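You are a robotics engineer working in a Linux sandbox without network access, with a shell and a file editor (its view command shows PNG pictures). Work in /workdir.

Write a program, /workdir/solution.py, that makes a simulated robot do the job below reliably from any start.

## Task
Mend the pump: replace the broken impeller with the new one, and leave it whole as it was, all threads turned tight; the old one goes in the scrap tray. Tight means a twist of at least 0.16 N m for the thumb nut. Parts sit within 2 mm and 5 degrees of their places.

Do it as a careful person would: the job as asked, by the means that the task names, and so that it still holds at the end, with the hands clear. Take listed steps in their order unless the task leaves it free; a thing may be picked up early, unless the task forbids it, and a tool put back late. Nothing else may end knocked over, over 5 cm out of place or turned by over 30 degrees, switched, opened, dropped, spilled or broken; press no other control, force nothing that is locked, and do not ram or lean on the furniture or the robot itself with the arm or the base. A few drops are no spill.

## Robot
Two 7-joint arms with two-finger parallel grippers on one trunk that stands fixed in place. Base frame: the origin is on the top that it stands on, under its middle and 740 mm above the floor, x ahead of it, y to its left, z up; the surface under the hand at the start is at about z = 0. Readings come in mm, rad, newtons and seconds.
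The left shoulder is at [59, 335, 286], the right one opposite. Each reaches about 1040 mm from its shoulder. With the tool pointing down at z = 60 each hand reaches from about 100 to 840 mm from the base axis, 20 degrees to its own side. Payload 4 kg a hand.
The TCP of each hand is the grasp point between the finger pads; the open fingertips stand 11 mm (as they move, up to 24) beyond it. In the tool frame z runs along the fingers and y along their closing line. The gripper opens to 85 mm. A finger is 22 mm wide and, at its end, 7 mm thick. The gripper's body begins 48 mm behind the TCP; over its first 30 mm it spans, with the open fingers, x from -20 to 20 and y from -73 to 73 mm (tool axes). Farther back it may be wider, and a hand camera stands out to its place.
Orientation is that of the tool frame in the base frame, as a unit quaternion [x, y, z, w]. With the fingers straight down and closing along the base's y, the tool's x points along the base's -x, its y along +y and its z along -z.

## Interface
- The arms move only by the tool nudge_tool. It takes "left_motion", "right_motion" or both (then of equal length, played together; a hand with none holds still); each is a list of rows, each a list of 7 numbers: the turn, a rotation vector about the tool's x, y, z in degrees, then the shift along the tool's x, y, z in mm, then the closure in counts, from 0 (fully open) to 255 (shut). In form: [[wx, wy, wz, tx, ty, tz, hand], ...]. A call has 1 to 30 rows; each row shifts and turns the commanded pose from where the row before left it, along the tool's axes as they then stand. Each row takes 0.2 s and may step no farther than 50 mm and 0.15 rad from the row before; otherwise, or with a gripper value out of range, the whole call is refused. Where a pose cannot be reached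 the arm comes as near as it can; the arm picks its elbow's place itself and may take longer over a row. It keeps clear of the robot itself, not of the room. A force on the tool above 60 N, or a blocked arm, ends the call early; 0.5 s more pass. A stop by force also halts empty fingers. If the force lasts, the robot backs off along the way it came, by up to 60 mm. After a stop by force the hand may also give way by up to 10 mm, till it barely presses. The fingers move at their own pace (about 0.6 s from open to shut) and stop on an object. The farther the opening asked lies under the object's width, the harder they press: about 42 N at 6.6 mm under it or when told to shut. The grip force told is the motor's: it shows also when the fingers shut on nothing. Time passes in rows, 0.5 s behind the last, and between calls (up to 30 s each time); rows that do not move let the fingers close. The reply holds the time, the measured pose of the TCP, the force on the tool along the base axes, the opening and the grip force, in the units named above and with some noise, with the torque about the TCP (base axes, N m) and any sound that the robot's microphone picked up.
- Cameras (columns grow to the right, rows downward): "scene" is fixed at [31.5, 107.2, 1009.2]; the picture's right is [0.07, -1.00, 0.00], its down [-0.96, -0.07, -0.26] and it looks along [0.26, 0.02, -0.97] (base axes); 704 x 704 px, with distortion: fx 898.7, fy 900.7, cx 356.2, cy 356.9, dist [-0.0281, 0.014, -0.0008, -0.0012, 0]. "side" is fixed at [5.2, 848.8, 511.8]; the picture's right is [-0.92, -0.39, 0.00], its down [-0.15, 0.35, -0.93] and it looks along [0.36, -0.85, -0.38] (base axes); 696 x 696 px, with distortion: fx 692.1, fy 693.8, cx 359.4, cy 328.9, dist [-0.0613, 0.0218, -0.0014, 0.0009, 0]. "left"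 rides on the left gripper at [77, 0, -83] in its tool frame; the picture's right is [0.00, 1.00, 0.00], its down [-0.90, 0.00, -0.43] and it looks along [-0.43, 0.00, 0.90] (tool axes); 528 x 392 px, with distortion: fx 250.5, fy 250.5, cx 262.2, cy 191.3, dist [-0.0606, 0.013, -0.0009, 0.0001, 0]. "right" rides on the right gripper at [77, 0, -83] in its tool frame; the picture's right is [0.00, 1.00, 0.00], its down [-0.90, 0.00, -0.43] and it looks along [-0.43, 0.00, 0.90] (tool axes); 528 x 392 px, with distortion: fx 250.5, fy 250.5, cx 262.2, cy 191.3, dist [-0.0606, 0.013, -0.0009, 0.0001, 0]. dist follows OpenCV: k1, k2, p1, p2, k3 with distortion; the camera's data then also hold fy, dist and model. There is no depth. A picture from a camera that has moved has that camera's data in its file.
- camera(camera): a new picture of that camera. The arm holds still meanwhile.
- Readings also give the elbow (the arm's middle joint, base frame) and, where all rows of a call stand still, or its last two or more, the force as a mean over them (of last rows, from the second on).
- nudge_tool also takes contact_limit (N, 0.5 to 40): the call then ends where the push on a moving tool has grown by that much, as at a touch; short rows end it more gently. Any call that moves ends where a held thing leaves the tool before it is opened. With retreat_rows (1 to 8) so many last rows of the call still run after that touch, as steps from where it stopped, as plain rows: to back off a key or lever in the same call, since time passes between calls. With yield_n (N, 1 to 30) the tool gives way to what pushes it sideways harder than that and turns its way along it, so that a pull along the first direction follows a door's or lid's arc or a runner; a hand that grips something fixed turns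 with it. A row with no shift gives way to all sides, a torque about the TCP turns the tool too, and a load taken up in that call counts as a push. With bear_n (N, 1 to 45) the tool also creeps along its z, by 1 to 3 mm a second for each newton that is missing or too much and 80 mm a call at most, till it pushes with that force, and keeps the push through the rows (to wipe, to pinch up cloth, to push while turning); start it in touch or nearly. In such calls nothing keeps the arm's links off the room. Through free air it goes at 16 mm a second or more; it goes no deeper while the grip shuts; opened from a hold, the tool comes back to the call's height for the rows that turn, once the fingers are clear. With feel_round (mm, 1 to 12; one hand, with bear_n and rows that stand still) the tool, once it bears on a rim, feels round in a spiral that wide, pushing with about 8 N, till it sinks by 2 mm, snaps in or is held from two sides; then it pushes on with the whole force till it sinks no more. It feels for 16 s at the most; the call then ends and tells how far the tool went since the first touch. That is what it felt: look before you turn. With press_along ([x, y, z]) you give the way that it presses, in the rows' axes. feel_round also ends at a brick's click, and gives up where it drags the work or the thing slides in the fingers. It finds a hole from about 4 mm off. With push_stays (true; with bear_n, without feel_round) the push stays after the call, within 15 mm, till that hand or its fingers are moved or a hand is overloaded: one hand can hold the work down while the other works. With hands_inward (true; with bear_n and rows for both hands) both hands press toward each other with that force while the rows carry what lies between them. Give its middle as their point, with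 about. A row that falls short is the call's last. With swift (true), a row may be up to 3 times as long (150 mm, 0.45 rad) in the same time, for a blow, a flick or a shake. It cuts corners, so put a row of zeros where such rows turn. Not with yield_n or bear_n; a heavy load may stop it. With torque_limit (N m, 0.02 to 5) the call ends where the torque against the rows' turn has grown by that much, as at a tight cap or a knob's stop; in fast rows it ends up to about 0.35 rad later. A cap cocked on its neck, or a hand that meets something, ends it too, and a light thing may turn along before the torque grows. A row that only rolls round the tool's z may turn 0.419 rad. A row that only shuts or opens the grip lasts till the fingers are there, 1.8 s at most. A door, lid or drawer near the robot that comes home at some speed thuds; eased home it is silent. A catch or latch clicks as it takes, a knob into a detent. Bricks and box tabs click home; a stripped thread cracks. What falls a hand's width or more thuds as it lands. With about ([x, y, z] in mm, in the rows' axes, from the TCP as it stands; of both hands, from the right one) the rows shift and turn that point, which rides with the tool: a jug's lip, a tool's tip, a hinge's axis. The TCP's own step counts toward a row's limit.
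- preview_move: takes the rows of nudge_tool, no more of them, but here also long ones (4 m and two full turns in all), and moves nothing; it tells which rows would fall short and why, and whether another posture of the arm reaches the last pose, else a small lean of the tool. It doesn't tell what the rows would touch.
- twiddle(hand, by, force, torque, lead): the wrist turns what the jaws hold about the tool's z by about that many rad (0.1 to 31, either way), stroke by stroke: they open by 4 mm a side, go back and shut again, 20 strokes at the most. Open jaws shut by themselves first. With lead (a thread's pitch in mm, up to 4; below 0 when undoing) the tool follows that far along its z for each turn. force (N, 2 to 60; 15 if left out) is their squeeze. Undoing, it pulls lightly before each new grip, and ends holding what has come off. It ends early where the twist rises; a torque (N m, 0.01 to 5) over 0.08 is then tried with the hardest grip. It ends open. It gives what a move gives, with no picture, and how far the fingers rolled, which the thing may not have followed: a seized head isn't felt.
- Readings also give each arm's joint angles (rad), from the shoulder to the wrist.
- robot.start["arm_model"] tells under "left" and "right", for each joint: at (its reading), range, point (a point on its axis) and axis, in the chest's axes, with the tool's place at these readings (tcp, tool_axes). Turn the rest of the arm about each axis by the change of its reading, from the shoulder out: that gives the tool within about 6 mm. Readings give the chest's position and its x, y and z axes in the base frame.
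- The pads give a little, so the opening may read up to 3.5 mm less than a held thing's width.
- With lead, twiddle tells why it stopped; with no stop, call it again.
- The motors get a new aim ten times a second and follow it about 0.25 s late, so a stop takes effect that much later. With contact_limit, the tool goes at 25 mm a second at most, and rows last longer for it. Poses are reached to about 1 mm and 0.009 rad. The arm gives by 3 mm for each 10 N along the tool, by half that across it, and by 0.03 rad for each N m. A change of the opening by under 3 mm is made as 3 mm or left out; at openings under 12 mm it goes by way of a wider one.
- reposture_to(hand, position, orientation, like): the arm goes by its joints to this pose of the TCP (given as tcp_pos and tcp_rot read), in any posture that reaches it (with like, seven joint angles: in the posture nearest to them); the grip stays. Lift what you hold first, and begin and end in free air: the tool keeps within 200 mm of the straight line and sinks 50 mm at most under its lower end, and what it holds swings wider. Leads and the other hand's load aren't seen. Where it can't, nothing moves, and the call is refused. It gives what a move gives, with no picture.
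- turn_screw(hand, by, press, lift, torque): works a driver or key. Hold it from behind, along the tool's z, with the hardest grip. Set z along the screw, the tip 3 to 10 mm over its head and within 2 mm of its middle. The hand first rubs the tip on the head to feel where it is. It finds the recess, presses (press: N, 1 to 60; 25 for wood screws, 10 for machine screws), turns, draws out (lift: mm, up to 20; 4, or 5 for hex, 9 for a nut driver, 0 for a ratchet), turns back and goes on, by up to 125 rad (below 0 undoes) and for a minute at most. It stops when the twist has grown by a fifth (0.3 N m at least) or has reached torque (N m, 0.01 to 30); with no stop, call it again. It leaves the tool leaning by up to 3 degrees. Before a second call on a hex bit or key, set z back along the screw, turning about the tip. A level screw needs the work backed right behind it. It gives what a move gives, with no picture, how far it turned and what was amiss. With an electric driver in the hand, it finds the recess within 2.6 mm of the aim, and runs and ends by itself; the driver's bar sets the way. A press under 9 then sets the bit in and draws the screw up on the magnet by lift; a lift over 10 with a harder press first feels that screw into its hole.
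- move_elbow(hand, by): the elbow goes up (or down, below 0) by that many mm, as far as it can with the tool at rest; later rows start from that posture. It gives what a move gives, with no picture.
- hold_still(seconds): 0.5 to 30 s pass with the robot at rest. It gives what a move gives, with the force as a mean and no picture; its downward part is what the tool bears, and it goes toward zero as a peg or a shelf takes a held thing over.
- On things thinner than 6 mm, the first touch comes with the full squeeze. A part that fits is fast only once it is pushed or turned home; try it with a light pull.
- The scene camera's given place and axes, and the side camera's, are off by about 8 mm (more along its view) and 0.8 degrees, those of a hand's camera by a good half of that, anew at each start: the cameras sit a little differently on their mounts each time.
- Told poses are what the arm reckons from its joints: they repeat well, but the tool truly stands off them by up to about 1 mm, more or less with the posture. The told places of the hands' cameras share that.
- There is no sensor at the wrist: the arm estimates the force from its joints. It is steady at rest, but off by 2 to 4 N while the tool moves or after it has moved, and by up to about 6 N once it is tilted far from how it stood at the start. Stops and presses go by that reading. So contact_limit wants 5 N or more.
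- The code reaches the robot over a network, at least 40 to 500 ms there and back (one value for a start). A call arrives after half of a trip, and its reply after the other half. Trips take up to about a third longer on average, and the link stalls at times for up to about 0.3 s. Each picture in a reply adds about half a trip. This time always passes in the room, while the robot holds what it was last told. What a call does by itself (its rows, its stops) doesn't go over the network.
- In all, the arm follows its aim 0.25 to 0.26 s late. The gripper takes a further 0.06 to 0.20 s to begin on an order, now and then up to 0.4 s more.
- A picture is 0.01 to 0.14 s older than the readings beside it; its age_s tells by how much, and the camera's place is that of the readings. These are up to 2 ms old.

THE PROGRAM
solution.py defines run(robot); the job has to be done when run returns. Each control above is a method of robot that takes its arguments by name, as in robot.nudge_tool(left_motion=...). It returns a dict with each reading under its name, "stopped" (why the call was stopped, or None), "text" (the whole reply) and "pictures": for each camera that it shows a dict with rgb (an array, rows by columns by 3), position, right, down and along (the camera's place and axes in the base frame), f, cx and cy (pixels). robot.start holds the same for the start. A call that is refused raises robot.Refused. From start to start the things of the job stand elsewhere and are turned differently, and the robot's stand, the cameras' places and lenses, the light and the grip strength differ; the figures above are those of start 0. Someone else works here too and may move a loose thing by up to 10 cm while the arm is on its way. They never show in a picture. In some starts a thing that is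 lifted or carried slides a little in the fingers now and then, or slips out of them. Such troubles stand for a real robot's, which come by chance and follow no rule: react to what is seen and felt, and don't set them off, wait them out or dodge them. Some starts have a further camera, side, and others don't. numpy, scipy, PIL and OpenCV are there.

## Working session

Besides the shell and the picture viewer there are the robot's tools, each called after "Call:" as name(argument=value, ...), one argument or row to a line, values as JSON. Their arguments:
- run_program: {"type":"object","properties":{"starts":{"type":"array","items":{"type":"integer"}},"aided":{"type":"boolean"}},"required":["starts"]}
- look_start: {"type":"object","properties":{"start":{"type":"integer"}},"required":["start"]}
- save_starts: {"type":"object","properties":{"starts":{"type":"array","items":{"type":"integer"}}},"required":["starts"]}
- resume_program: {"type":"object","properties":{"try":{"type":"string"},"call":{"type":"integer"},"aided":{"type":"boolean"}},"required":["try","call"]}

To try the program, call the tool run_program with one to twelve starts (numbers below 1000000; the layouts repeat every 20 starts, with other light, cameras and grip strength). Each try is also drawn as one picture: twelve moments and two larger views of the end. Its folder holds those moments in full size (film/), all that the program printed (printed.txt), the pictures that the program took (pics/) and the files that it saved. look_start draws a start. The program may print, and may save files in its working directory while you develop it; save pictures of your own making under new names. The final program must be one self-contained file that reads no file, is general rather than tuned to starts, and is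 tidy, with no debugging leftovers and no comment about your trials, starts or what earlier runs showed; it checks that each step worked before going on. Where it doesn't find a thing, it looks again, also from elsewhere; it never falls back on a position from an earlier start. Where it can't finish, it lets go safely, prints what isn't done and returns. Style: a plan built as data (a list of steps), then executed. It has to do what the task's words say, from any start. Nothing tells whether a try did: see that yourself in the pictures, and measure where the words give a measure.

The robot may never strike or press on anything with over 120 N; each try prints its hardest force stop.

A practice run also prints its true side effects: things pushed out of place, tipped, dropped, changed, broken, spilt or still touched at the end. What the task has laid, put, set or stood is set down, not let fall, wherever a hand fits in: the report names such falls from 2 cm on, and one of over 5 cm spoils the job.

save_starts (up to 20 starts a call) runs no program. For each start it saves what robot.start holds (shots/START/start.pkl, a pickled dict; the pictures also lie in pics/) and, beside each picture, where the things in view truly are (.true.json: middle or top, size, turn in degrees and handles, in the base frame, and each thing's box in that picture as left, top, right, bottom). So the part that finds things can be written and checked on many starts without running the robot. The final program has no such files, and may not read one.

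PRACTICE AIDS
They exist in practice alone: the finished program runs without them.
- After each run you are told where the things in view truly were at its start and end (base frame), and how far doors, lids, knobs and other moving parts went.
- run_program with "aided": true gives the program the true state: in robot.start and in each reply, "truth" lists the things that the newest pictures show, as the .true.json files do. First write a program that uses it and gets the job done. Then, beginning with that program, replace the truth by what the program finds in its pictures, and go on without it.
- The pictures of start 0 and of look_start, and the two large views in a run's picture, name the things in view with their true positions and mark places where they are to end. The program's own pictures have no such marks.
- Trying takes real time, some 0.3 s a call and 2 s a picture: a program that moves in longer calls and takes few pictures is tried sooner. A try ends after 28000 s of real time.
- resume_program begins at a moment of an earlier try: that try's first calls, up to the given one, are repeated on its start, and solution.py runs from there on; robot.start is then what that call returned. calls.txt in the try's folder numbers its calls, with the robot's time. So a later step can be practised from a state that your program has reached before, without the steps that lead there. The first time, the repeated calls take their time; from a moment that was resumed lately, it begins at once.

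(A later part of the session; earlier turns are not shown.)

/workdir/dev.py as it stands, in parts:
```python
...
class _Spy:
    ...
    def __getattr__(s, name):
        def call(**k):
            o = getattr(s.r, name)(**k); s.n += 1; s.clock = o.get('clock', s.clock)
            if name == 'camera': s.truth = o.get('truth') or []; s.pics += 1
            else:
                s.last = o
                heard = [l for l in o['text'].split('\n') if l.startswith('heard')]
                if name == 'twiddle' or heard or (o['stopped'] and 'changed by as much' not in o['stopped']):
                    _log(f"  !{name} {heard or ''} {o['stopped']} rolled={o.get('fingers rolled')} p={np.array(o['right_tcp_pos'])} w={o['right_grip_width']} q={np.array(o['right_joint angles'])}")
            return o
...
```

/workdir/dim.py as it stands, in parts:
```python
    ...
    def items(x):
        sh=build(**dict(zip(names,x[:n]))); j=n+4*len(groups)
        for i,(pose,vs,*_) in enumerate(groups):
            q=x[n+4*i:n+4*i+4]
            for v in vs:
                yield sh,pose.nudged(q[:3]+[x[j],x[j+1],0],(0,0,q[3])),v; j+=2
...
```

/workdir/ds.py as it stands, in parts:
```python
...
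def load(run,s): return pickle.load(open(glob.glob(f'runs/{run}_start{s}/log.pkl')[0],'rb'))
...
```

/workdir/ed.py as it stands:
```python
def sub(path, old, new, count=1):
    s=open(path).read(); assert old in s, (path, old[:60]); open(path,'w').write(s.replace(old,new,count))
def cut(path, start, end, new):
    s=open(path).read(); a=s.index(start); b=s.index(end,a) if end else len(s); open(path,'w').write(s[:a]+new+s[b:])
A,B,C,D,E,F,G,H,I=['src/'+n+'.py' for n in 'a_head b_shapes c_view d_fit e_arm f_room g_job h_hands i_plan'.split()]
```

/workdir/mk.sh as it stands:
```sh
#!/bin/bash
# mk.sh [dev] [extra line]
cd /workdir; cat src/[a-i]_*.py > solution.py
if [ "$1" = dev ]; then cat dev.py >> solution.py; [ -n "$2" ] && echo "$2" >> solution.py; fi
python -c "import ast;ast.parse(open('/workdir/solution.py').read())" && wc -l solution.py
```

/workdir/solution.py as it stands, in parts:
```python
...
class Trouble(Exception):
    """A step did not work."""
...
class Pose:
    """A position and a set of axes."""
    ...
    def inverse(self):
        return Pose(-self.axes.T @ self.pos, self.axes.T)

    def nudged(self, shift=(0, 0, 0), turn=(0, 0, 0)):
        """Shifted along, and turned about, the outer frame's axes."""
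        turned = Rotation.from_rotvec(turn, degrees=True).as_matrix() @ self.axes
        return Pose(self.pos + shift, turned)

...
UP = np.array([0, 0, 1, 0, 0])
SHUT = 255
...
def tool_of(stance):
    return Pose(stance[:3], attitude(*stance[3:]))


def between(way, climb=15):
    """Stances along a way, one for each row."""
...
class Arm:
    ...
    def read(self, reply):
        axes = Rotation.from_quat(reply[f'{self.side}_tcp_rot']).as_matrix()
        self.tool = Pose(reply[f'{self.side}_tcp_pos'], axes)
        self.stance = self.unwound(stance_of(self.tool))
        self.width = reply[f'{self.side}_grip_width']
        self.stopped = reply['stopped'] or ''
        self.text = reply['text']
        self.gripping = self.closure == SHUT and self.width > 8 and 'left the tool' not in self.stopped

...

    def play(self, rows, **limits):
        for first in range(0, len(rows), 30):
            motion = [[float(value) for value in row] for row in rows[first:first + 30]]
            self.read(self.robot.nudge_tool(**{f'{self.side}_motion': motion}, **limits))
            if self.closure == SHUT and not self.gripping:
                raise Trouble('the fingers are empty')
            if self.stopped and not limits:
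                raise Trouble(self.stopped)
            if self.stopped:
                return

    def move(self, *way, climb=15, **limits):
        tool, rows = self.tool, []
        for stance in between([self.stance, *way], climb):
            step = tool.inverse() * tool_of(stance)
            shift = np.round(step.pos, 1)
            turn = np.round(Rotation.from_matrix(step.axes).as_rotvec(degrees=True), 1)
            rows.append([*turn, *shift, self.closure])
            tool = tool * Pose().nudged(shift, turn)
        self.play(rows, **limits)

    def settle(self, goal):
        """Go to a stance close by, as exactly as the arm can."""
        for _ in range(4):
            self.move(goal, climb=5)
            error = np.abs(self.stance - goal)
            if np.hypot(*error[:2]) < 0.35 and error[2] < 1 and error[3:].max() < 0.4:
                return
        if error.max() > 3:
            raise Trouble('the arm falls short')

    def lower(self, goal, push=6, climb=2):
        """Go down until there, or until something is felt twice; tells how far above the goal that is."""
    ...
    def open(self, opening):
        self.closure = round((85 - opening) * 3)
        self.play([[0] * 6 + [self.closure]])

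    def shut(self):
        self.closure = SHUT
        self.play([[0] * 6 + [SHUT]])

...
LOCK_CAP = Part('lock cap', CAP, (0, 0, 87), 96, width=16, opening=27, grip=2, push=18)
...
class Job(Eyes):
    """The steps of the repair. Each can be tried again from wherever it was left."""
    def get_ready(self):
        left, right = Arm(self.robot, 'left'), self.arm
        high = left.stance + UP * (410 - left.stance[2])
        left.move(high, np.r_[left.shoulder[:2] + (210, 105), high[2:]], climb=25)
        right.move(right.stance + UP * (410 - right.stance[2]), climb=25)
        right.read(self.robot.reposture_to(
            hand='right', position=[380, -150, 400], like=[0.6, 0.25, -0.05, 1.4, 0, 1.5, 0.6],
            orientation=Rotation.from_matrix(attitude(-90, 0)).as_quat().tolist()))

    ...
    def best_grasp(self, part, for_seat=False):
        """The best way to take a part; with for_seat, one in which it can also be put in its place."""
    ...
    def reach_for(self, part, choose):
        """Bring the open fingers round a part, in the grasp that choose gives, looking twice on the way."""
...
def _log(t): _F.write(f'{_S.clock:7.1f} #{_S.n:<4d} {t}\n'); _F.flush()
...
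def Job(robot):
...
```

View /workdir/runs/022_start131/film.png

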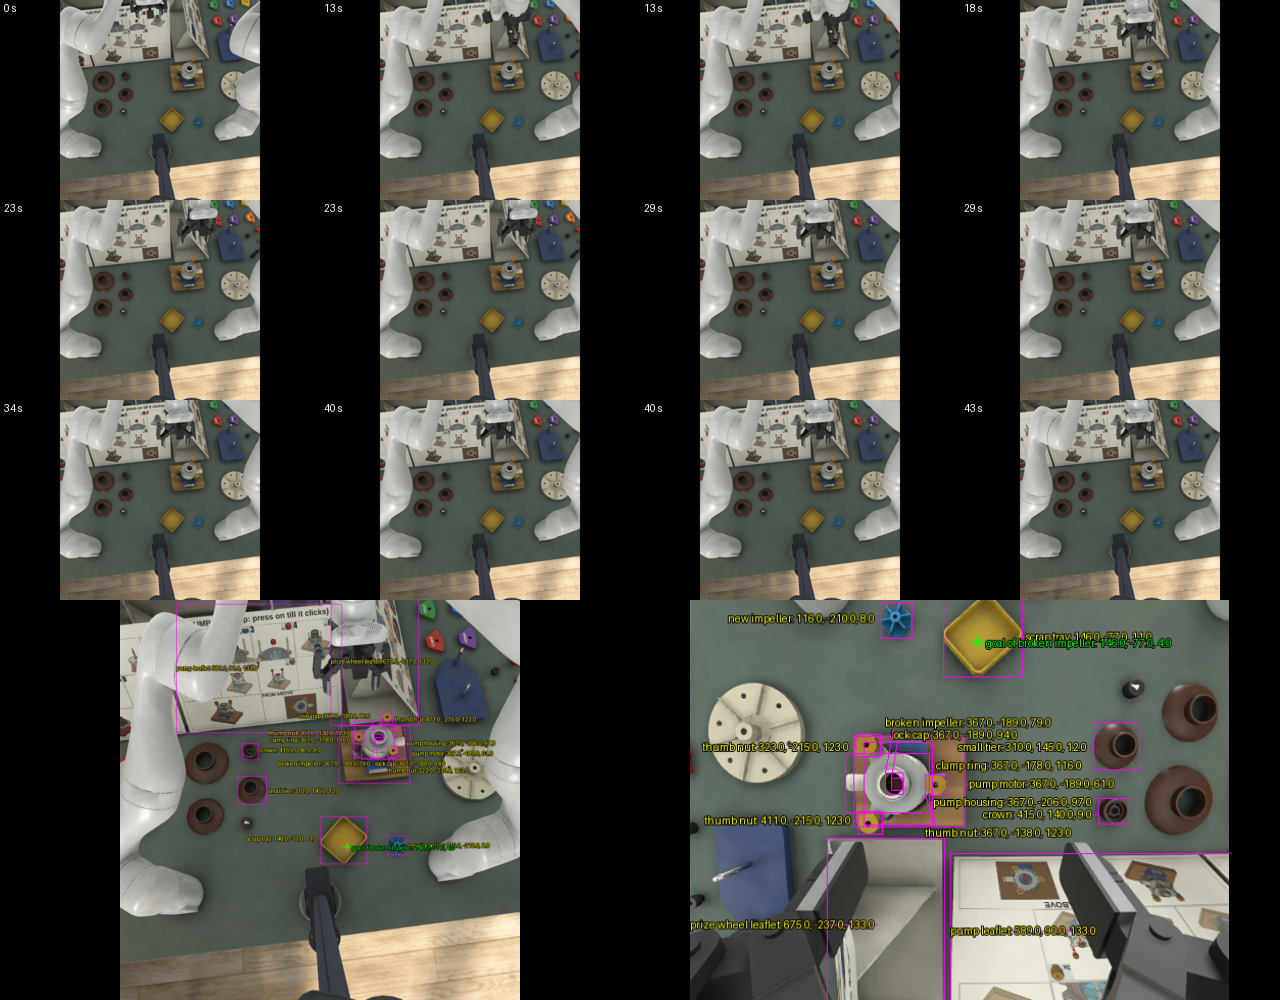

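```bash
cd /workdir; ls runs/022_start131; for s in 131 151 115 116 117 118 119 120 123 124 126 127; do echo -n "$s: "; head -3 runs/022_start$s/calls.txt | tr '\n' ';'; echo; done; echo 120; awk '/== screw on thumb nut 1/,/== tighten thumb nut 2/' runs/022_start120/trace.txt | grep -vE "sight|settle" | sed -e 's/ q=.*//' | cut -c1-170
```

```text
calls.txt
film
film.png
meta.pkl
pics
printed.txt
solution.py
state_0000.pkl
state_0003.pkl
state_0010.pkl
state_0011.pkl
state_0018.pkl
state_0019.pkl
state_0026.pkl
state_0027.pkl
state_0034.pkl
trace.txt
131: 1 1.4 s nudge_tool;2 2.5 s nudge_tool;3 13.1 s reposture_to;
151: 1 3.7 s nudge_tool;2 5.3 s nudge_tool;3 16.2 s reposture_to;
115: 1 4.0 s nudge_tool;2 5.1 s nudge_tool;3 9.9 s reposture_to;
116: 1 3.6 s nudge_tool;2 5.1 s nudge_tool;3 10.4 s reposture_to;
117: 1 5.3 s nudge_tool;2 6.1 s nudge_tool;3 11.1 s reposture_to;
118: 1 6.9 s nudge_tool;2 8.3 s nudge_tool;3 19.5 s reposture_to;
119: 1 4.0 s nudge_tool;2 5.2 s nudge_tool;3 16.5 s reposture_to;
120: 1 3.2 s nudge_tool;2 4.2 s nudge_tool;3 9.1 s reposture_to;
123: 1 5.5 s nudge_tool;2 6.5 s nudge_tool;3 11.6 s reposture_to;
124: 1 4.3 s nudge_tool;2 6.0 s nudge_tool;3 17.3 s reposture_to;
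126: 1 4.3 s nudge_tool;2 5.1 s nudge_tool;3 10.0 s reposture_to;
127: 1 3.7 s nudge_tool;2 5.3 s nudge_tool;3 10.8 s reposture_to;
120
 1350.1 #653  == screw on thumb nut 1
 1365.9 #665      take_hold thumb nut s=0.99 n=66 at=[389.9  99.9   0. ] yaw=-149.9 d=[0. 0. 0.] err=[ 0.9 -0.1] dyaw=160 z=0 tilt=0
 1365.9 #665    HOLD thumb nut 1 hold=[-0.2  0.2 27.9] w=23.7 ff=36.4 stance=[389.9 100.1  27.9 -90.2  -0.1]
 1372.8 #668      check_hold z=151.6 hold=[-0.2  0.2 27.9] s=0.96 err=[1.1 0.7] dyaw=160 z=151 tilt=1
 1374.8 #670      check_hold z=130.3 hold=[-0.2  0.2 27.9] s=0.93 err=[-0.2 -0.2] dyaw=160 z=130 tilt=0
 1379.6 #673      lower short=4.8 off=[ 0.2 -0.2] F=[0.1 0.6 0.4]
 1379.6 #674      check_hold z=118.9 hold=[-0.2  0.2 27.9] s=0.96 err=[0.9 0.6] dyaw=161 z=119 tilt=0
 1386.3 #676        roll 193 [ 323.7   22.4  146.1 -192.6    0.3] F=[0.4 0.7 2.7] T=-0.04
 1400.2 #680        roll 193 [ 323.7   22.3  146.  -192.7    0.2] F=[-0.3  0.1  2.2] T=0.1
 1413.6 #684        roll 193 [ 324.2   22.3  145.6 -192.9    0.1] F=[3.8 0.6 0.6] T=0.18
 1427.3 #688        roll 193 [ 324.1   22.1  145.2 -192.9    0.1] F=[3.1 0.4 0.2] T=0.15
 1440.7 #692        roll 193 [ 324.2   22.3  144.2 -192.7    0.1] F=[ 3.1 -0.1  0.5] T=0.11
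 1453.8 #696        roll 193 [ 323.9   22.3  143.8 -192.7    0.2] F=[1.2 0.5 0.7] T=0.35
 1466.7 #700        roll 193 [ 323.7   22.3  143.7 -192.9    0.2] F=[ 0.6  0.3 -0.4] T=0.06
 1483.6 #709        roll 193 [ 323.9   22.5  143.5 -192.6    0.1] F=[ 1.6  0.5 -0.1] T=0.08
 1497.0 #713        roll 193 [ 323.9   22.5  143.3 -192.6    0.1] F=[ 0.4  0.6 -0.3] T=0.03
 1510.3 #717        roll 193 [ 323.9   22.3  142.5 -192.4    0.1] F=[-0.6  0.8 -0.1] T=0.08
 1523.8 #721        roll 193 [ 323.9   22.1  142.3 -192.6    0.1] F=[ 0.6  0.4 -0.7] T=-0.01
 1527.4 #724      above_seat thumb nut 1 3.2 s=0.99 err=[0.3 0.9] dyaw=101 z=113 tilt=0
 1527.4 #724    SEATED pump [274.0, 35.0] -75.0 nuts [(1, 259.0), (2, 260.0), (3, 264.0)]
 1527.4 #724  ** TROUBLE thumb nut 1 has not run down [screw_on]
 1527.4 #724  == get the hand free
 1528.5 #725  == screw on thumb nut 1
 1543.3 #733    RANGE [-200.   -0.] pump [274.0, 35.0] -75.0 nuts [(1, 259.0), (2, 260.0), (3, 264.0)]
 1548.7 #735    !nudge_tool  stopped in row 12 (right hand): the torque grew by the amount asked; the commanded pose is now the measured one rolled=None p=[323.9  23.5 14
 1548.7 #735        roll 177 [323.9  23.5 144.7 -89.7  -0.2] F=[-0.5  1.9 -0.3] T=0.13
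 1552.1 #738      above_seat thumb nut 1 0.6 s=0.97 err=[0.4 0.4] dyaw=-179 z=113 tilt=0
 1552.1 #738    SEATED pump [274.0, 35.0] -75.0 nuts [(1, 179.0), (2, 260.0), (3, 264.0)]
 1552.1 #738  == tighten thumb nut 1
 1563.9 #745    RANGE [-200.   -0.] pump [274.0, 35.0] -75.0 nuts [(1, 179.0), (2, 260.0), (3, 264.0)]
 1575.6 #746    !twiddle  the twist at the wrist rose to the torque asked for rolled=0.017 p=[323.8  22.2 144.3] w=35.1
 1579.2 #749    !nudge_tool  stopped in row 3 (right hand): the torque grew by the amount asked; the commanded pose is now the measured one rolled=None p=[324.3  22.  144
 1579.2 #749        roll 108 [324.3  22.  144.7 -13.2   0. ] F=[0.4 0.4 0.5] T=0.08
 1580.3 #750  == tighten thumb nut 2
```

Call:
save_starts(
  starts=[131,151],
)

```text
shots/131: start.pkl, pics/000_scene.true.json, pics/000_right.true.json, pics/000_left.true.json, pics/000_side.true.json
shots/151: start.pkl, pics/000_scene.true.json, pics/000_right.true.json, pics/000_left.true.json, pics/000_side.true.json
```

```bash
cd /workdir; python - <<'EOF'
import pickle,glob,numpy as np
np.set_printoptions(precision=2,suppress=True,linewidth=200)
for f in sorted(glob.glob('shots/*/start.pkl'),key=lambda f:int(f.split('/')[1])):
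    s=pickle.load(open(f,'rb'))
    print(f.split('/')[1], np.array(s['left_tcp_pos']), np.array(s['left_joint angles']), np.array(s['right_tcp_pos']), np.array(s['chest position']))
print(s['arm_model']['left']['range'])
EOF
cat > e15.py <<'EOF'
class _T:
    def __init__(s, r): s.r = r; s.start = r.start; s.Refused = r.Refused
    def __getattr__(s, n):
        def call(**k):
            o = getattr(s.r, n)(**k); print(n, len(k.get('left_motion', [])), o['text'][:700]); return o
        return call
def run(robot):
    Job(_T(robot)).get_ready()
EOF
./mk.sh; cat e15.py >> solution.py
```

```text
0 [403.2 220.6 321.6] [-0.24  0.18 -0.65  1.66  0.11  1.35  2.72] [366.7 -84.8 349.1] [  0.1  -0.1 285.9]
1 [427.3 169.7 360.7] [-0.06  0.27 -0.63  1.43  0.15  1.5   2.58] [ 455.9 -295.5  313.8] [ -0.   -0.2 285.8]
2 [476.8 261.6 337.8] [-0.52  0.44 -1.05  1.42  0.38  1.49  2.62] [365.2 -90.7 369. ] [  0.1  -0.1 285.8]
3 [454.5  69.7 381.1] [ 0.38  0.41 -0.35  1.13  0.14  1.63  2.45] [ 438.  -448.6  364.6] [  0.1  -0.1 285.8]
4 [539.8  66.6 347.8] [ 0.34  0.61 -0.36  0.9   0.2   1.65  2.52] [ 448.2 -439.   352.2] [ -0.1   0.2 285.7]
5 [369.2  71.4 392.6] [ 0.42  0.24 -0.36  1.33  0.08  1.59  2.37] [ 460.8 -287.7  325.5] [ -0.1   0.  285.8]
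6 [353.5 128.2 371.6] [ 0.18  0.13 -0.48  1.53  0.06  1.5   2.48] [ 356.3 -121.2  378.1] [ -0.   -0.1 285.7]
7 [452.7  79.8 292.8] [ 0.27  0.43 -0.45  1.4   0.19  1.35  2.41] [ 371.7 -271.2  319.8] [  0.2   0.  285.8]
8 [457.7  42.2 380.5] [ 0.53  0.44 -0.17  1.06  0.07  1.64  2.46] [ 455.2 -441.7  291.8] [  0.   -0.  285.7]
9 [499.6 213.3 300.4] [-0.28  0.49 -0.86  1.41  0.37  1.41  2.56] [ 444.9 -115.2  325.8] [  0.1  -0.  285.8]
10 [447.8 104.4 291.8] [ 0.2   0.39 -0.48  1.46  0.18  1.33  2.45] [ 466.4 -279.1  311.6] [  0.1   0.1 285.8]
11 [459.5   1.2 385.4] [ 0.6   0.52 -0.17  0.92  0.09  1.71  2.4 ] [ 373.6 -450.9  346.6] [  0.1  -0.2 285.9]
12 [439.  136.7 292.6] [-0.07  0.4  -0.77  1.53  0.28  1.33  2.4 ] [ 433.6 -327.9  299.4] [  0.1  -0.1 285.7]
13 [405.7 216.  365.2] [-0.66  0.46 -1.5   1.51  0.46  1.59  2.32] [369.  -73.1 390.1] [ -0.1   0.  285.9]
14 [420.9 186.4 317.4] [-0.11  0.25 -0.62  1.59  0.15  1.35  2.61] [ 349.4 -139.9  381.5] [ -0.1  -0.3 285.7]
15 [536.5  86.2 334.8] [ 0.24  0.6  -0.49  1.    0.27  1.59  2.5 ] [ 458.6 -291.2  297.3] [  0.    0.  285.9]
16 [452.6  80.4 345.1] [ 0.34  0.39 -0.35  1.27  0.13  1.5   2.47] [ 372.1 -270.   317.9] [ -0.    0.  285.8]
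17 [472.8 267.8 316.6] [-0.46  0.39 -0.88  1.49  0.3   1.4   2.7 ] [ 441.  -132.7  312.9] [  0.1  -0.1 285.8]
18 [459.7   0.3 394.9] [ 0.61  0.53 -0.16  0.88  0.08  1.74  2.4 ] [ 426.6 -459.7  357.9] [ -0.   -0.  285.7]
19 [459.7   3.6 396. ] [ 0.5   0.54 -0.41  0.88  0.21  1.75  2.33] [ 468.8 -430.6  294.5] [  0.1  -0.1 285.9]
21 [363.8  94.3 354.9] [ 0.43  0.19 -0.28  1.5   0.05  1.46  2.43] [ 411.8 -204.5  356.6] [  0.   -0.3 285.8]
22 [421.6 182.9 333.5] [-0.16  0.26 -0.71  1.54  0.17  1.41  2.58] [ 442.7 -124.2  336.1] [ -0.   -0.  286.1]
23 [457.2  50.2 362.7] [ 0.51  0.43 -0.17  1.14  0.07  1.58  2.48] [ 419.2 -347.5  317.8] [  0.1  -0.1 285.7]
24 [542.6  25.  319.3] [ 0.45  0.67 -0.27  0.88  0.17  1.61  2.49] [ 438.2 -447.9  302. ] [  0.    0.1 286. ]
25 [536.6  85.2 288.2] [ 0.18  0.63 -0.59  1.13  0.34  1.47  2.44] [ 382.  -256.9  384.4] [ -0.    0.2 285.9]
26 [422.2 181.2 368.2] [-0.07  0.23 -0.59  1.44  0.13  1.51  2.63] [ 401.1 -225.3  367.7] [  0.1  -0.3 285.8]
27 [538.8  72.4 298.4] [ 0.26  0.62 -0.47  1.07  0.27  1.5   2.47] [ 459.9 -290.2  361.2] [ -0.   -0.  285.8]
28 [456.4  59.7 377.4] [ 0.39  0.43 -0.36  1.11  0.15  1.62  2.43] [ 421.  -409.7  290.9] [ -0.   -0.2 285.9]
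29 [416.2 195.1 330.5] [-0.19  0.23 -0.69  1.57  0.15  1.39  2.63] [ 360.1 -108.8  382.2] [ -0.2  -0.1 285.6]
30 [436.2 145.3 321.7] [ 0.07  0.31 -0.53  1.48  0.16  1.39  2.53] [ 460.5 -287.5  333.2] [  0.    0.2 285.7]
31 [459.4 -16.3 378.9] [ 0.74  0.54  0.07  0.9  -0.03  1.71  2.45] [ 370.3 -505.9  340.5] [ -0.2   0.2 285.8]
32 [444.1 117.2 317.9] [ 0.02  0.4  -0.72  1.42  0.26  1.41  2.4 ] [ 472.  -270.1  338.8] [ -0.   -0.1 285.8]
33 [448.9 306.5 385.2] [-0.74  0.37 -1.19  1.38  0.34  1.61  2.74] [366.3 -84.4 393.3] [ -0.    0.1 285.8]
34 [444.5 120.8 302.6] [ 0.05  0.39 -0.65  1.47  0.24  1.36  2.42] [ 423.4 -180.8  329. ] [  0.   -0.1 285.8]
35 [367.7  77.7 356.3] [ 0.47  0.22 -0.27  1.46  0.06  1.47  2.4 ] [ 468.1 -410.   353.9] [  0.   -0.  285.7]
36 [369.   72.5 329.5] [ 0.45  0.24 -0.31  1.52  0.07  1.39  2.38] [ 441.3 -318.6  299.9] [  0.1   0.1 285.8]
37 [385.3 251.  384.5] [ 2.31 -0.7   1.15  1.59  0.66  1.82  2.06] [ 356.7 -120.   364.6] [  0.   -0.1 285.7]
38 [458.9  25.4 376.3] [ 0.6   0.47 -0.09  1.03  0.04  1.65  2.47] [ 496.7 -466.1  302.1] [ -0.2  -0.  285.8]
39 [454.   75.2 391.7] [ 0.39  0.4  -0.31  1.11  0.12  1.65  2.48] [ 363.8 -281.1  364.1] [  0.    0.1 285.7]
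40 [410.4 208.  359.9] [-0.62  0.46 -1.46  1.51  0.46  1.57  2.31] [453.3 -75.1 376. ] [  0.1   0.2 285.9]
131 [543.1 -20.6 318.7] [ 0.64  0.74  0.06  0.73 -0.04  1.67  2.53] [ 391.9 -445.9  336.1] [  0.  -0. 286.]
151 [458.4 -40.3 395.5] [ 0.77  0.6   0.05  0.74 -0.03  1.8   2.41] [ 465.  -528.7  308.5] [  0.    0.  285.8]
[[-3.05433, 3.05433], [-2.19911, 2.19911], [-3.05433, 3.05433], [0.03491, 2.53073], [-3.05433, 3.05433], [-2.04204, 2.04204], [-3.05433, 3.05433]]
1320 solution.py
```

Call:
run_program(
  starts=[131],
  aided=true,
)

```text
start 131: the program ran to its end; ended at 13 s after 3 calls; force stops 0; side effects: none; picture: runs/024_start131/film.png
truly, at the start (base frame, mm): pump motor middle [367.0, -189.0, 61.0], turned -90.0 degrees; new impeller middle [116.0, -210.0, 8.0], turned -139.0 degrees; coin trap middle [367.0, -189.0, 86.0], turned -90.0 degrees; pump housing middle [367.0, -206.0, 97.0], turned -90.0 degrees; clamp ring middle [367.0, -178.0, 116.0], turned -90.0 degrees; lock cap middle [367.0, -189.0, 94.0], turned -90.0 degrees; thumb nut middle [411.0, -215.0, 123.0], turned -90.0 degrees; thumb nut middle [367.0, -138.0, 123.0], turned -90.0 degrees; thumb nut middle [323.0, -215.0, 123.0], turned -90.0 degrees; broken impeller middle [367.0, -189.0, 79.0], turned -90.0 degrees; scrap tray top [146.0, -77.0, 4.0], turned -138.0 degrees; pump leaflet middle [589.0, 90.0, 133.0], turned -90.0 degrees; pointer post middle [450.0, -580.0, 30.0], turned 0.0 degrees; wheel disc middle [290.0, -445.0, 16.0], turned 14.0 degrees; wheel stand middle [531.0, -460.0, 50.0], turned 0.0 degrees; prize wheel leaflet middle [675.0, -237.0, 133.0], turned 0.0 degrees
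truly, at the end (base frame, mm): pump motor middle [367.0, -189.0, 61.0], turned -90.0 degrees; new impeller middle [116.0, -210.0, 8.0], turned -139.0 degrees; coin trap middle [367.0, -189.0, 86.0], turned -90.0 degrees; pump housing middle [367.0, -206.0, 97.0], turned -90.0 degrees; clamp ring middle [367.0, -178.0, 116.0], turned -90.0 degrees; lock cap middle [367.0, -189.0, 94.0], turned -90.0 degrees; thumb nut middle [411.0, -215.0, 123.0], turned -90.0 degrees; thumb nut middle [367.0, -138.0, 123.0], turned -90.0 degrees; thumb nut middle [323.0, -215.0, 123.0], turned -90.0 degrees; broken impeller middle [367.0, -189.0, 79.0], turned -90.0 degrees; scrap tray top [146.0, -77.0, 4.0], turned -138.0 degrees; pump leaflet middle [589.0, 90.0, 133.0], turned -90.0 degrees; prize wheel leaflet middle [675.0, -237.0, 133.0], turned 0.0 degrees; crown middle [415.0, 140.0, 9.0], turned -90.0 degrees
nudge_tool 18 clock: 1.4
left_tcp_pos: [542.1, -19.9, 399.2]
left_tcp_rot: [0.001, 1.0, -0.001, 0.0]
left_contact_force: [-0.4, 0.7, 0.9]
left_torque: [-0.15, -0.11, -0.04]
left_grip_width: 85.3
left_finger_force: 0.1
left_joint angles: [0.63, 0.855, 0.049, 0.227, -0.044, 2.058, 2.524]
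left_elbow: [319.9, 147.0, 561.9]
left hand out of reach, approached as far as the arm can: row 4 (row 4: joint 6 at its end (1 is at the shoulder); short by 11.0 mm and 0.0 rad)
right_tcp_pos: [391.9, -445.9, 336.1]
right_tcp_rot: [0.0, 1.0, 0.0, 0.001]
right_contact_force: [0.0, 0.0, 0.0]
right_torque: [-0.01, -0.05, 0.01]
right_grip_width: 85.3
right_finger_force: 0.1
right_joint angles: [0.84, 0.342, 1.592, 1.688, -0.34
nudge_tool 0 clock: 2.6
left_tcp_pos: [542.1, -19.9, 399.1]
left_tcp_rot: [0.0, 1.0, -0.001, -0.001]
left_contact_force: [1.4, 2.0, 0.0]
left_torque: [-0.34, 0.16, -0.05]
left_grip_width: 85.3
left_finger_force: 0.1
left_joint angles: [0.63, 0.859, 0.051, 0.222, -0.044, 2.061, 2.524]
left_elbow: [320.0, 146.9, 561.2]
right_tcp_pos: [391.9, -445.6, 409.9]
right_tcp_rot: [0.0, 1.0, -0.001, 0.001]
right_contact_force: [1.2, -0.2, -0.6]
right_torque: [-0.11, 0.09, -0.08]
right_grip_width: 85.3
right_finger_force: 0.1
right_joint angles: [0.846, 0.305, 1.623, 1.466, -0.307, 1.682, -2.4]
right_elbow: [157.1, -238.8, 685.1]
right joints allow a turn about the tool's z of: [1.222, -5.76]
chest position: [0.0, -0
reposture_to 0 clock: 13.1
left_tcp_pos: [542.1, -19.9, 399.4]
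left_tcp_rot: [0.0, 1.0, -0.001, 0.0]
left_contact_force: [1.6, 1.6, -0.2]
left_torque: [-0.24, 0.18, -0.06]
left_grip_width: 85.3
left_finger_force: 0.1
left_joint angles: [0.63, 0.857, 0.049, 0.223, -0.044, 2.061, 2.524]
left_elbow: [320.0, 146.9, 561.2]
right_tcp_pos: [380.3, -149.7, 400.6]
right_tcp_rot: [0.707, 0.707, 0.001, -0.001]
right_contact_force: [1.7, 0.2, -1.4]
right_torque: [-0.04, 0.22, -0.02]
right_grip_width: 85.3
right_finger_force: 0.1
right_joint angles: [0.347, 0.133, -0.192, 1.419, 0.024, 1.592, 1.035]
right_elbow: [112.9, -317.0, 703.0]
chest position: [0.0, -0.0, 286.0]
chest axes: [[1.0, 0.0, 0.0], [0.0, 1.0, 0.0], [0.
```

```bash
cd /workdir; cat > /tmp/p3.py <<'EOF'
from ed import *
cut(E,"    def play(self, rows","    def settle(self",'''    def play(self, rows, **limits):
        motion = [[float(value) for value in row] for row in rows]
        self.read(self.robot.nudge_tool(**{f'{self.side}_motion': motion}, **limits))
        if self.closure == SHUT and not self.gripping:
            raise Trouble('the fingers are empty')
        if self.stopped and not limits:
            raise Trouble(self.stopped)

    def move(self, *way, climb=15, **limits):
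        stances = between([self.stance, *way], climb)
        for first in range(0, len(stances), 30):
            tool, rows = self.tool, []
            for stance in stances[first:first + 30]:
                step = tool.inverse() * tool_of(stance)
                shift = np.round(step.pos, 1)
                turn = np.round(Rotation.from_matrix(step.axes).as_rotvec(degrees=True), 1)
                rows.append([*turn, *shift, self.closure])
                tool = tool * Pose().nudged(shift, turn)
            self.play(rows, **limits)
            if self.stopped:
                return
            if np.linalg.norm(self.tool.pos - tool.pos) > 12:
                raise Trouble('the arm falls short')

''')
sub(E,"        self.text = reply['text']\n","")
cut(H,"        high = left.stance","        right.read(self.robot.reposture_to(",'''        for arm, rest in ((left, (210, 105)), (right, (320, 100))):
            goal = np.r_[arm.shoulder[:2] + rest, 410, arm.stance[3:]]
            arm.move(arm.stance + (goal - arm.stance) * (0.15, 0.15, 0.6, 0, 0), goal, climb=25)
''')
sub('dev.py',"if name == 'twiddle' or heard or","heard += [l[:170] for l in o['text'].split('\\n') if 'out of reach' in l or 'short by' in l]\n                if name == 'twiddle' or heard or")
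EOF
python /tmp/p3.py; grep -n "\.text" src/*.py; cat e13.py | head -30
cat > e16.py <<'EOF'
def _say(tag):
    o = _S.last; print(tag, np.array(o['right_tcp_pos']), 'F', np.array(o['right_contact_force']), 'T', np.round(o['right_torque'], 2).tolist(), o['right_grip_width'], [l for l in o['text'].split('\n') if l.startswith('heard')], (o['stopped'] or '')[:40])
def _popped(): return 'pop' in _S.last['text']
def _exp(j):
    a, p = j.arm, LOCK_CAP
    j.reach_for(p, lambda: j.best_grasp(p)); _say('round')
    a.shut(); _say('shut'); a.read(j.robot.hold_still(seconds=1)); _say('still')
    def row(*r, **k): a.play([[*r, SHUT]] + [[0] * 6 + [SHUT]] * 2, **k); _say(str(r))
    for _ in range(4): row(0, 0, 0, 0, 0, -0.7)
    if a.stance[2] > 114.5: print('free?')
    for r in ((4, 0, 0), (-8, 0, 0), (4, 0, 0), (0, 4, 0), (0, -8, 0), (0, 4, 0)): row(*r, 0, 0, 0, about=[0, 0, 20])
    for r in (20, -20, -20, 20): row(0, 0, r, 0, 0, 0)
    for r in ((2, 0), (-4, 0), (2, 0), (0, 2), (0, -4), (0, 2)): row(0, 0, 0, *r, 0)
    for _ in range(3): row(0, 0, 0, 0, 0, -1.5)
    for r in ((7, 0, 0), (-7, 0, 0), (0, 7, 0), (0, -7, 0)): row(*r, 0, 0, 0, about=[0, 0, 20])
    row(0, 0, 0, 0, 0, 5)
    a.open(27); _say('open')
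PLAN = [('take off the lock cap', _exp)]
EOF
./mk.sh dev "RESUME='/workdir/runs/022_start116/state_0305.pkl'"; cat e16.py >> solution.py
```

```text
RESUME='/workdir/runs/017_start0/state_0285.pkl'
def _exp(j):
    a=j.arm; P=LOCK_CAP
    def F(): 
        o=j.robot.hold_still(seconds=0.6); a.read(o); return np.array(o['right_contact_force'])
    def pull(tag,n,step=1):
        for i in range(n):
            a.play([[0,0,0,0,0,-step,SHUT]]); t=a.text
            f=F(); print(tag,i,round(a.stance[2],1),f,[l for l in t.split('\n') if l.startswith('heard')])
    j.reach_for(P, lambda: j.best_grasp(P)); a.shut(); j.take_hold(P); g=a.stance.copy(); print('F0',F(),g)
    pull('first',9)
    a.lower(g-UP*11,18); print('pushed',a.stance,a.stopped,F())
    a.move(g); print(a.stance,F())
    pull('second',8,1.5)
    j.look(); print([(t['name'],t['foot_top_z']) for t in _S.truth if 'motor' in t['name']])
    a.move(g,climb=3); a.open(27); print(a.stance,F()); a.settle(g); a.shut(); print(a.stance,F())
    pull('third',8,1.5)
    j.look(); print([(t['name'],t['foot_top_z']) for t in _S.truth if 'motor' in t['name']])
    a.move(g,climb=3); a.open(27)
_J2=Job
def Job(robot):
    global PLAN
    j=_J2(robot); PLAN=[('exp',_exp)]; return j
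1425 solution.py
```

Call:
resume_program(
  try="022_start116",
  call=305,
  aided=true,
)

```text
start 116: the program ran to its end; ended at 773 s after 42 calls; force stops 0; side effects: none; picture: runs/025_start116/film.png
truly, at the start (base frame, mm): pump motor middle [309.0, -59.0, 61.0], turned -84.0 degrees; new impeller middle [316.0, -232.0, 8.0], turned -31.0 degrees; coin trap middle [309.0, -59.0, 86.0], turned -84.0 degrees; pump housing middle [311.0, -75.0, 97.0], turned -84.0 degrees; clamp ring middle [308.0, -47.0, 116.0], turned -84.0 degrees; lock cap middle [309.0, -59.0, 94.0], turned -84.0 degrees; thumb nut middle [356.0, -80.0, 123.0], turned -84.0 degrees; thumb nut middle [304.0, -8.0, 123.0], turned -84.0 degrees; thumb nut middle [268.0, -88.0, 123.0], turned -84.0 degrees; broken impeller middle [309.0, -59.0, 79.0], turned -84.0 degrees; scrap tray top [147.0, 62.0, 4.0], turned -75.0 degrees; prize wheel leaflet middle [675.0, -187.0, 133.0], turned 0.0 degrees; pump leaflet middle [589.0, 140.0, 133.0], turned -90.0 degrees; crown middle [415.0, 190.0, 9.0], turned -90.0 degrees; wheel stand middle [531.0, -410.0, 50.0], turned 0.0 degrees; small tier middle [310.0, 195.0, 12.0], turned -90.0 degrees
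truly, at the end (base frame, mm): pump motor middle [308.0, -59.0, 61.0], turned -85.0 degrees; new impeller middle [316.0, -232.0, 8.0], turned -31.0 degrees; coin trap middle [140.0, 160.0, 20.0], turned -60.0 degrees; pump housing middle [241.0, 104.0, 31.0], turned -90.0 degrees; clamp ring middle [399.0, 81.0, 8.0], turned 0.0 degrees; lock cap middle [308.0, -59.0, 95.0], turned -85.0 degrees; thumb nut middle [180.0, -70.0, 11.0], turned 20.0 degrees; thumb nut middle [301.0, 70.0, 11.0], turned 51.0 degrees; thumb nut middle [181.0, -20.0, 11.0], turned 58.0 degrees; broken impeller middle [308.0, -59.0, 79.0], turned -85.0 degrees; scrap tray top [147.0, 62.0, 4.0], turned -75.0 degrees; scrap tray middle [147.0, 62.0, 11.0], turned -75.0 degrees; small tier middle [310.0, 195.0, 12.0], turned -90.0 degrees; crown middle [415.0, 190.0, 9.0], turned -90.0 degrees; switch knob middle [220.0, 215.0, 9.0], turned -20.0 degrees; pump leaflet middle [589.0, 140.0, 133.0], turned -90.0 degrees
.7) [308.8 -59.  112.8] F [ 3.2  2.  -0.7] T [-0.16, 0.02, 0.12] 15.5 [] 
(0, 0, 0, 0, 0, -0.7) [307.8 -59.1 115.8] F [ 0.2 -0.1  0.9] T [-0.08, 0.09, 0.01] 15.5 ['heard: pop'] 
free?
(4, 0, 0, 0, 0, 0) [309.5 -59.1 116. ] F [-0.5  0.1 -1.2] T [-0.22, 0.04, 0.09] 15.5 [] 
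(-8, 0, 0, 0, 0, 0) [306.7 -58.5 116.2] F [ 0.2 -0.5  1.3] T [0.14, 0.21, -0.07] 15.5 [] 
(4, 0, 0, 0, 0, 0) [308.4 -58.8 115.4] F [-1.3 -0.5  1.5] T [0.09, 0.07, -0.06] 15.5 [] 
(0, 4, 0, 0, 0, 0) [307.9 -60.3 116.1] F [-1.1  0.3 -0.4] T [-0.16, 0.09, -0.02] 15.5 [] 
(0, -8, 0, 0, 0, 0) [308.4 -57.3 116. ] F [-1.2  0.4 -0.6] T [-0.19, 0.15, 0.02] 15.5 [] 
(0, 4, 0, 0, 0, 0) [308.4 -58.4 116.1] F [-1.6 -0.6  0.2] T [0.01, -0.07, -0.02] 15.5 [] 
(0, 0, 20, 0, 0, 0) [308.2 -58.5 116.3] F [-1.4  0.8 -0.5] T [-0.16, 0.0, 0.15] 15.5 [] 
(0, 0, -20, 0, 0, 0) [308.5 -58.5 116.5] F [-2.5 -0.8  0.3] T [0.02, -0.02, 0.06] 15.5 [] 
(0, 0, -20, 0, 0, 0) [308.2 -58.6 116. ] F [-1.4  0.2  1.3] T [-0.11, -0.01, 0.02] 15.5 [] 
(0, 0, 20, 0, 0, 0) [308.3 -58.5 116.3] F [-0.8  1.   1.9] T [-0.31, 0.17, -0.05] 15.5 [] 
(0, 0, 0, 2, 0, 0) [308.4 -58.2 116.1] F [-0.7 -3.2  2.4] T [-0.28, 0.14, -0.05] 15.5 [] 
(0, 0, 0, -4, 0, 0) [308.3 -59.8 115.9] F [-0.6  2.8  1.6] T [-0.21, 0.15, 0.02] 15.5 [] 
(0, 0, 0, 2, 0, 0) [308.3 -58.8 115.6] F [-0.7  0.3  1.8] T [-0.14, 0.17, -0.04] 15.5 [] 
(0, 0, 0, 0, 2, 0) [308.7 -59.  115.7] F [-3.4 -0.2  1.2] T [-0.16, 0.14, -0.06] 15.5 [] 
(0, 0, 0, 0, -4, 0) [307.7 -58.7 115.5] F [ 2.  -1.4  0.8] T [-0.06, 0.02, -0.04] 15.5 [] 
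(0, 0, 0, 0, 2, 0) [307.9 -58.8 115.5] F [ 0.6 -0.3  1.1] T [-0.01, 0.06, -0.04] 15.5 [] 
(0, 0, 0, 0, 0, -1.5) [308.6 -59.  117.7] F [-1.4 -0.7  0.9] T [0.17, 0.05, -0.18] 15.5 [] 
(0, 0, 0, 0, 0, -1.5) [308.7 -59.2 118.6] F [-1.2 -1.5  0.8] T [0.07, -0.03, -0.17] 15.5 [] 
(0, 0, 0, 0, 0, -1.5) [308.5 -58.3 119.9] F [-0.7 -1.1 -0.7] T [0.02, 0.13, 0.03] 15.5 [] 
(7, 0, 0, 0, 0, 0) [310.2 -59.2 120.2] F [-0.3  1.6 -0.7] T [-0.24, 0.15, 0.01] 15.5 [] 
(-7, 0, 0, 0, 0, 0) [308.  -58.4 120.5] F [-1.   0.4  0.2] T [-0.03, 0.16, -0.06] 15.5 [] 
(0, 7, 0, 0, 0, 0) [307.5 -61.3 120.7] F [-0.5  0.6 -1.1] T [-0.09, 0.2, -0.03] 15.5 [] 
(0, -7, 0, 0, 0, 0) [308.3 -58.8 120.5] F [-0.8 -0.3 -0.1] T [0.06, -0.05, 0.04] 15.5 [] 
(0, 0, 0, 0, 0, 5) [308.4 -58.7 115.2] F [-1.6  0.1  0.8] T [-0.3, -0.16, -0.02] 15.5 [] 
open [308.4 -58.7 115.2] F [-1.3  0.7  1. ] T [-0.28, -0.18, -0.02] 26.9 [] 
The pump is mended.
robot 773 s, real 33 s, cpu 1, calls 42, pictures 2
```

```bash
cd /workdir; head -9 runs/025_start116/printed.txt; cat runs/025_start116/trace.txt | cut -c1-180 | head
```

```text
round [308.1 -58.8 113.5] F [0.3 0.9 0.3] T [-0.15, 0.22, 0.22] 27.5 [] 
shut [308.9 -59.  112.7] F [2.2 0.9 1.6] T [-0.2, 0.04, 0.13] 15.5 [] 
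still [308.9 -59.  112.7] F [2.2 0.8 1.5] T [-0.19, 0.03, 0.14] 15.5 [] 
(0, 0, 0, 0, 0, -0.7) [308.9 -59.  112.7] F [3.  1.6 1.6] T [-0.18, 0.02, 0.13] 15.5 [] 
(0, 0, 0, 0, 0, -0.7) [308.8 -59.  112.8] F [ 3.1  2.  -0.8] T [-0.16, 0.0, 0.13] 15.5 [] 
(0, 0, 0, 0, 0, -0.7) [308.8 -59.  112.8] F [ 3.2  2.  -0.7] T [-0.16, 0.02, 0.12] 15.5 [] 
(0, 0, 0, 0, 0, -0.7) [307.8 -59.1 115.8] F [ 0.2 -0.1  0.9] T [-0.08, 0.09, 0.01] 15.5 ['heard: pop'] 
free?
(4, 0, 0, 0, 0, 0) [309.5 -59.1 116. ] F [-0.5  0.1 -1.2] T [-0.22, 0.04, 0.09] 15.5 [] 
  717.3 #0    == take off the lock cap
  723.5 #4        sight_pump pump motor s=1.00 n=170 at=[308.1 -58.8   0.1] yaw=-84.6 d=[-0.1 -0.2  0.1] err=[-0.9  0.2] dyaw=0 z=0 tilt=0
  727.2 #7        sight_pump pump motor s=1.00 n=214 at=[308.2 -58.6   0.1] yaw=-84.6 d=[0.2 0.2 0.1] err=[-0.8  0.4] dyaw=0 z=0 tilt=0
  740.7 #17     !nudge_tool ['heard: pop'] None rolled=None p=[307.8 -59.1 115.8] w=15.5 q=[ 0.4  0.5 -0.5  2.   0.3  0.7  0.2]
```

```bash
cd /workdir; cat > e16.py <<'EOF'
def _say(tag):
    o = _S.last; h = [l[7:] for l in o['text'].split('\n') if l.startswith('heard')]
    _log(f"{tag} {np.array(o['right_tcp_pos'])} F{np.array(o['right_contact_force'])} T{np.round(o['right_torque'], 1).tolist()} {h}")
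    return 'pop' in str(h)
def _exp(j):
    a, p = j.arm, LOCK_CAP
    j.reach_for(p, lambda: j.best_grasp(p)); a.shut(); g = a.stance.copy()
    def row(*r, **k): a.play([[*r, SHUT]] + [[0] * 6 + [SHUT]] * 2, **k); return _say(str(r))
    a.move(g + UP * 5); _say('first')
    A = dict(about=[0, 0, 20])
    tests = dict(
        pull=[((0, 0, 0, 0, 0, -1), {})] * 8,
        tilt=[((0, 0, 0, 0, 0, -2), {})] + [((*r, 0, 0, 0), A) for r in ((3, 0, 0), (-6, 0, 0), (3, 0, 0), (0, 3, 0), (0, -6, 0), (0, 3, 0), (6, 0, 0), (-6, 0, 0))],
        roll=[((0, 0, 0, 0, 0, -2), {})] + [((0, 0, r, 0, 0, 0), {}) for r in (20, -20, -20, 20)],
        side=[((0, 0, 0, 0, 0, -2), {})] + [((0, 0, 0, *r, 0), {}) for r in ((2, 0), (-4, 0), (2, 0), (0, 2), (0, -4), (0, 2))],
        quick=[((0, 0, 0, 0, 0, -12), {}), ((0, 0, 0, 0, 0, 11), {}), ((0, 0, 0, 0, 0, -30), {})])
    popped = True
    for name, rows in tests.items():
        _log('-- ' + name)
        if popped: a.lower(g - UP * 11, 18); _say('pushed')
        a.move(g, climb=3); _say('back')
        popped = False
        for r, k in rows:
            popped = row(*r, **k)
            if popped: break
        print(name, popped)
        a.move(g + UP * 2, climb=3)
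    a.open(27)
PLAN = [('take off the lock cap', _exp)]
EOF
./mk.sh dev "RESUME='/workdir/runs/022_start116/state_0305.pkl'"; cat e16.py >> solution.py
```

```text
1425 solution.py
```

Call:
resume_program(
  try="022_start116",
  call=305,
)

```text
start 116: the program ran to its end; ended at 792 s after 58 calls; force stops 0; side effects: none; picture: runs/026_start116/film.png
truly, at the start (base frame, mm): pump motor middle [309.0, -59.0, 61.0], turned -84.0 degrees; new impeller middle [316.0, -232.0, 8.0], turned -31.0 degrees; coin trap middle [309.0, -59.0, 86.0], turned -84.0 degrees; pump housing middle [311.0, -75.0, 97.0], turned -84.0 degrees; clamp ring middle [308.0, -47.0, 116.0], turned -84.0 degrees; lock cap middle [309.0, -59.0, 94.0], turned -84.0 degrees; thumb nut middle [356.0, -80.0, 123.0], turned -84.0 degrees; thumb nut middle [304.0, -8.0, 123.0], turned -84.0 degrees; thumb nut middle [268.0, -88.0, 123.0], turned -84.0 degrees; broken impeller middle [309.0, -59.0, 79.0], turned -84.0 degrees; scrap tray top [147.0, 62.0, 4.0], turned -75.0 degrees; prize wheel leaflet middle [675.0, -187.0, 133.0], turned 0.0 degrees; pump leaflet middle [589.0, 140.0, 133.0], turned -90.0 degrees; crown middle [415.0, 190.0, 9.0], turned -90.0 degrees; wheel stand middle [531.0, -410.0, 50.0], turned 0.0 degrees; small tier middle [310.0, 195.0, 12.0], turned -90.0 degrees
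truly, at the end (base frame, mm): pump motor middle [310.0, -58.0, 61.0], turned -67.0 degrees; new impeller middle [316.0, -232.0, 8.0], turned -31.0 degrees; coin trap middle [140.0, 160.0, 20.0], turned -60.0 degrees; pump housing middle [241.0, 104.0, 31.0], turned -90.0 degrees; clamp ring middle [399.0, 81.0, 8.0], turned 0.0 degrees; lock cap middle [310.0, -58.0, 94.0], turned -84.0 degrees; thumb nut middle [180.0, -70.0, 11.0], turned 20.0 degrees; thumb nut middle [301.0, 70.0, 11.0], turned 51.0 degrees; thumb nut middle [181.0, -20.0, 11.0], turned 58.0 degrees; broken impeller middle [310.0, -58.0, 79.0], turned -67.0 degrees; scrap tray top [147.0, 62.0, 4.0], turned -75.0 degrees; scrap tray middle [147.0, 62.0, 11.0], turned -75.0 degrees; small tier middle [310.0, 195.0, 12.0], turned -90.0 degrees; crown middle [415.0, 190.0, 9.0], turned -90.0 degrees; switch knob middle [220.0, 215.0, 9.0], turned -20.0 degrees; pump leaflet middle [589.0, 140.0, 133.0], turned -90.0 degrees
pull False
tilt False
roll False
side False
quick False
The pump is mended.
robot 792 s, real 53 s, cpu 1, calls 58, pictures 2
```

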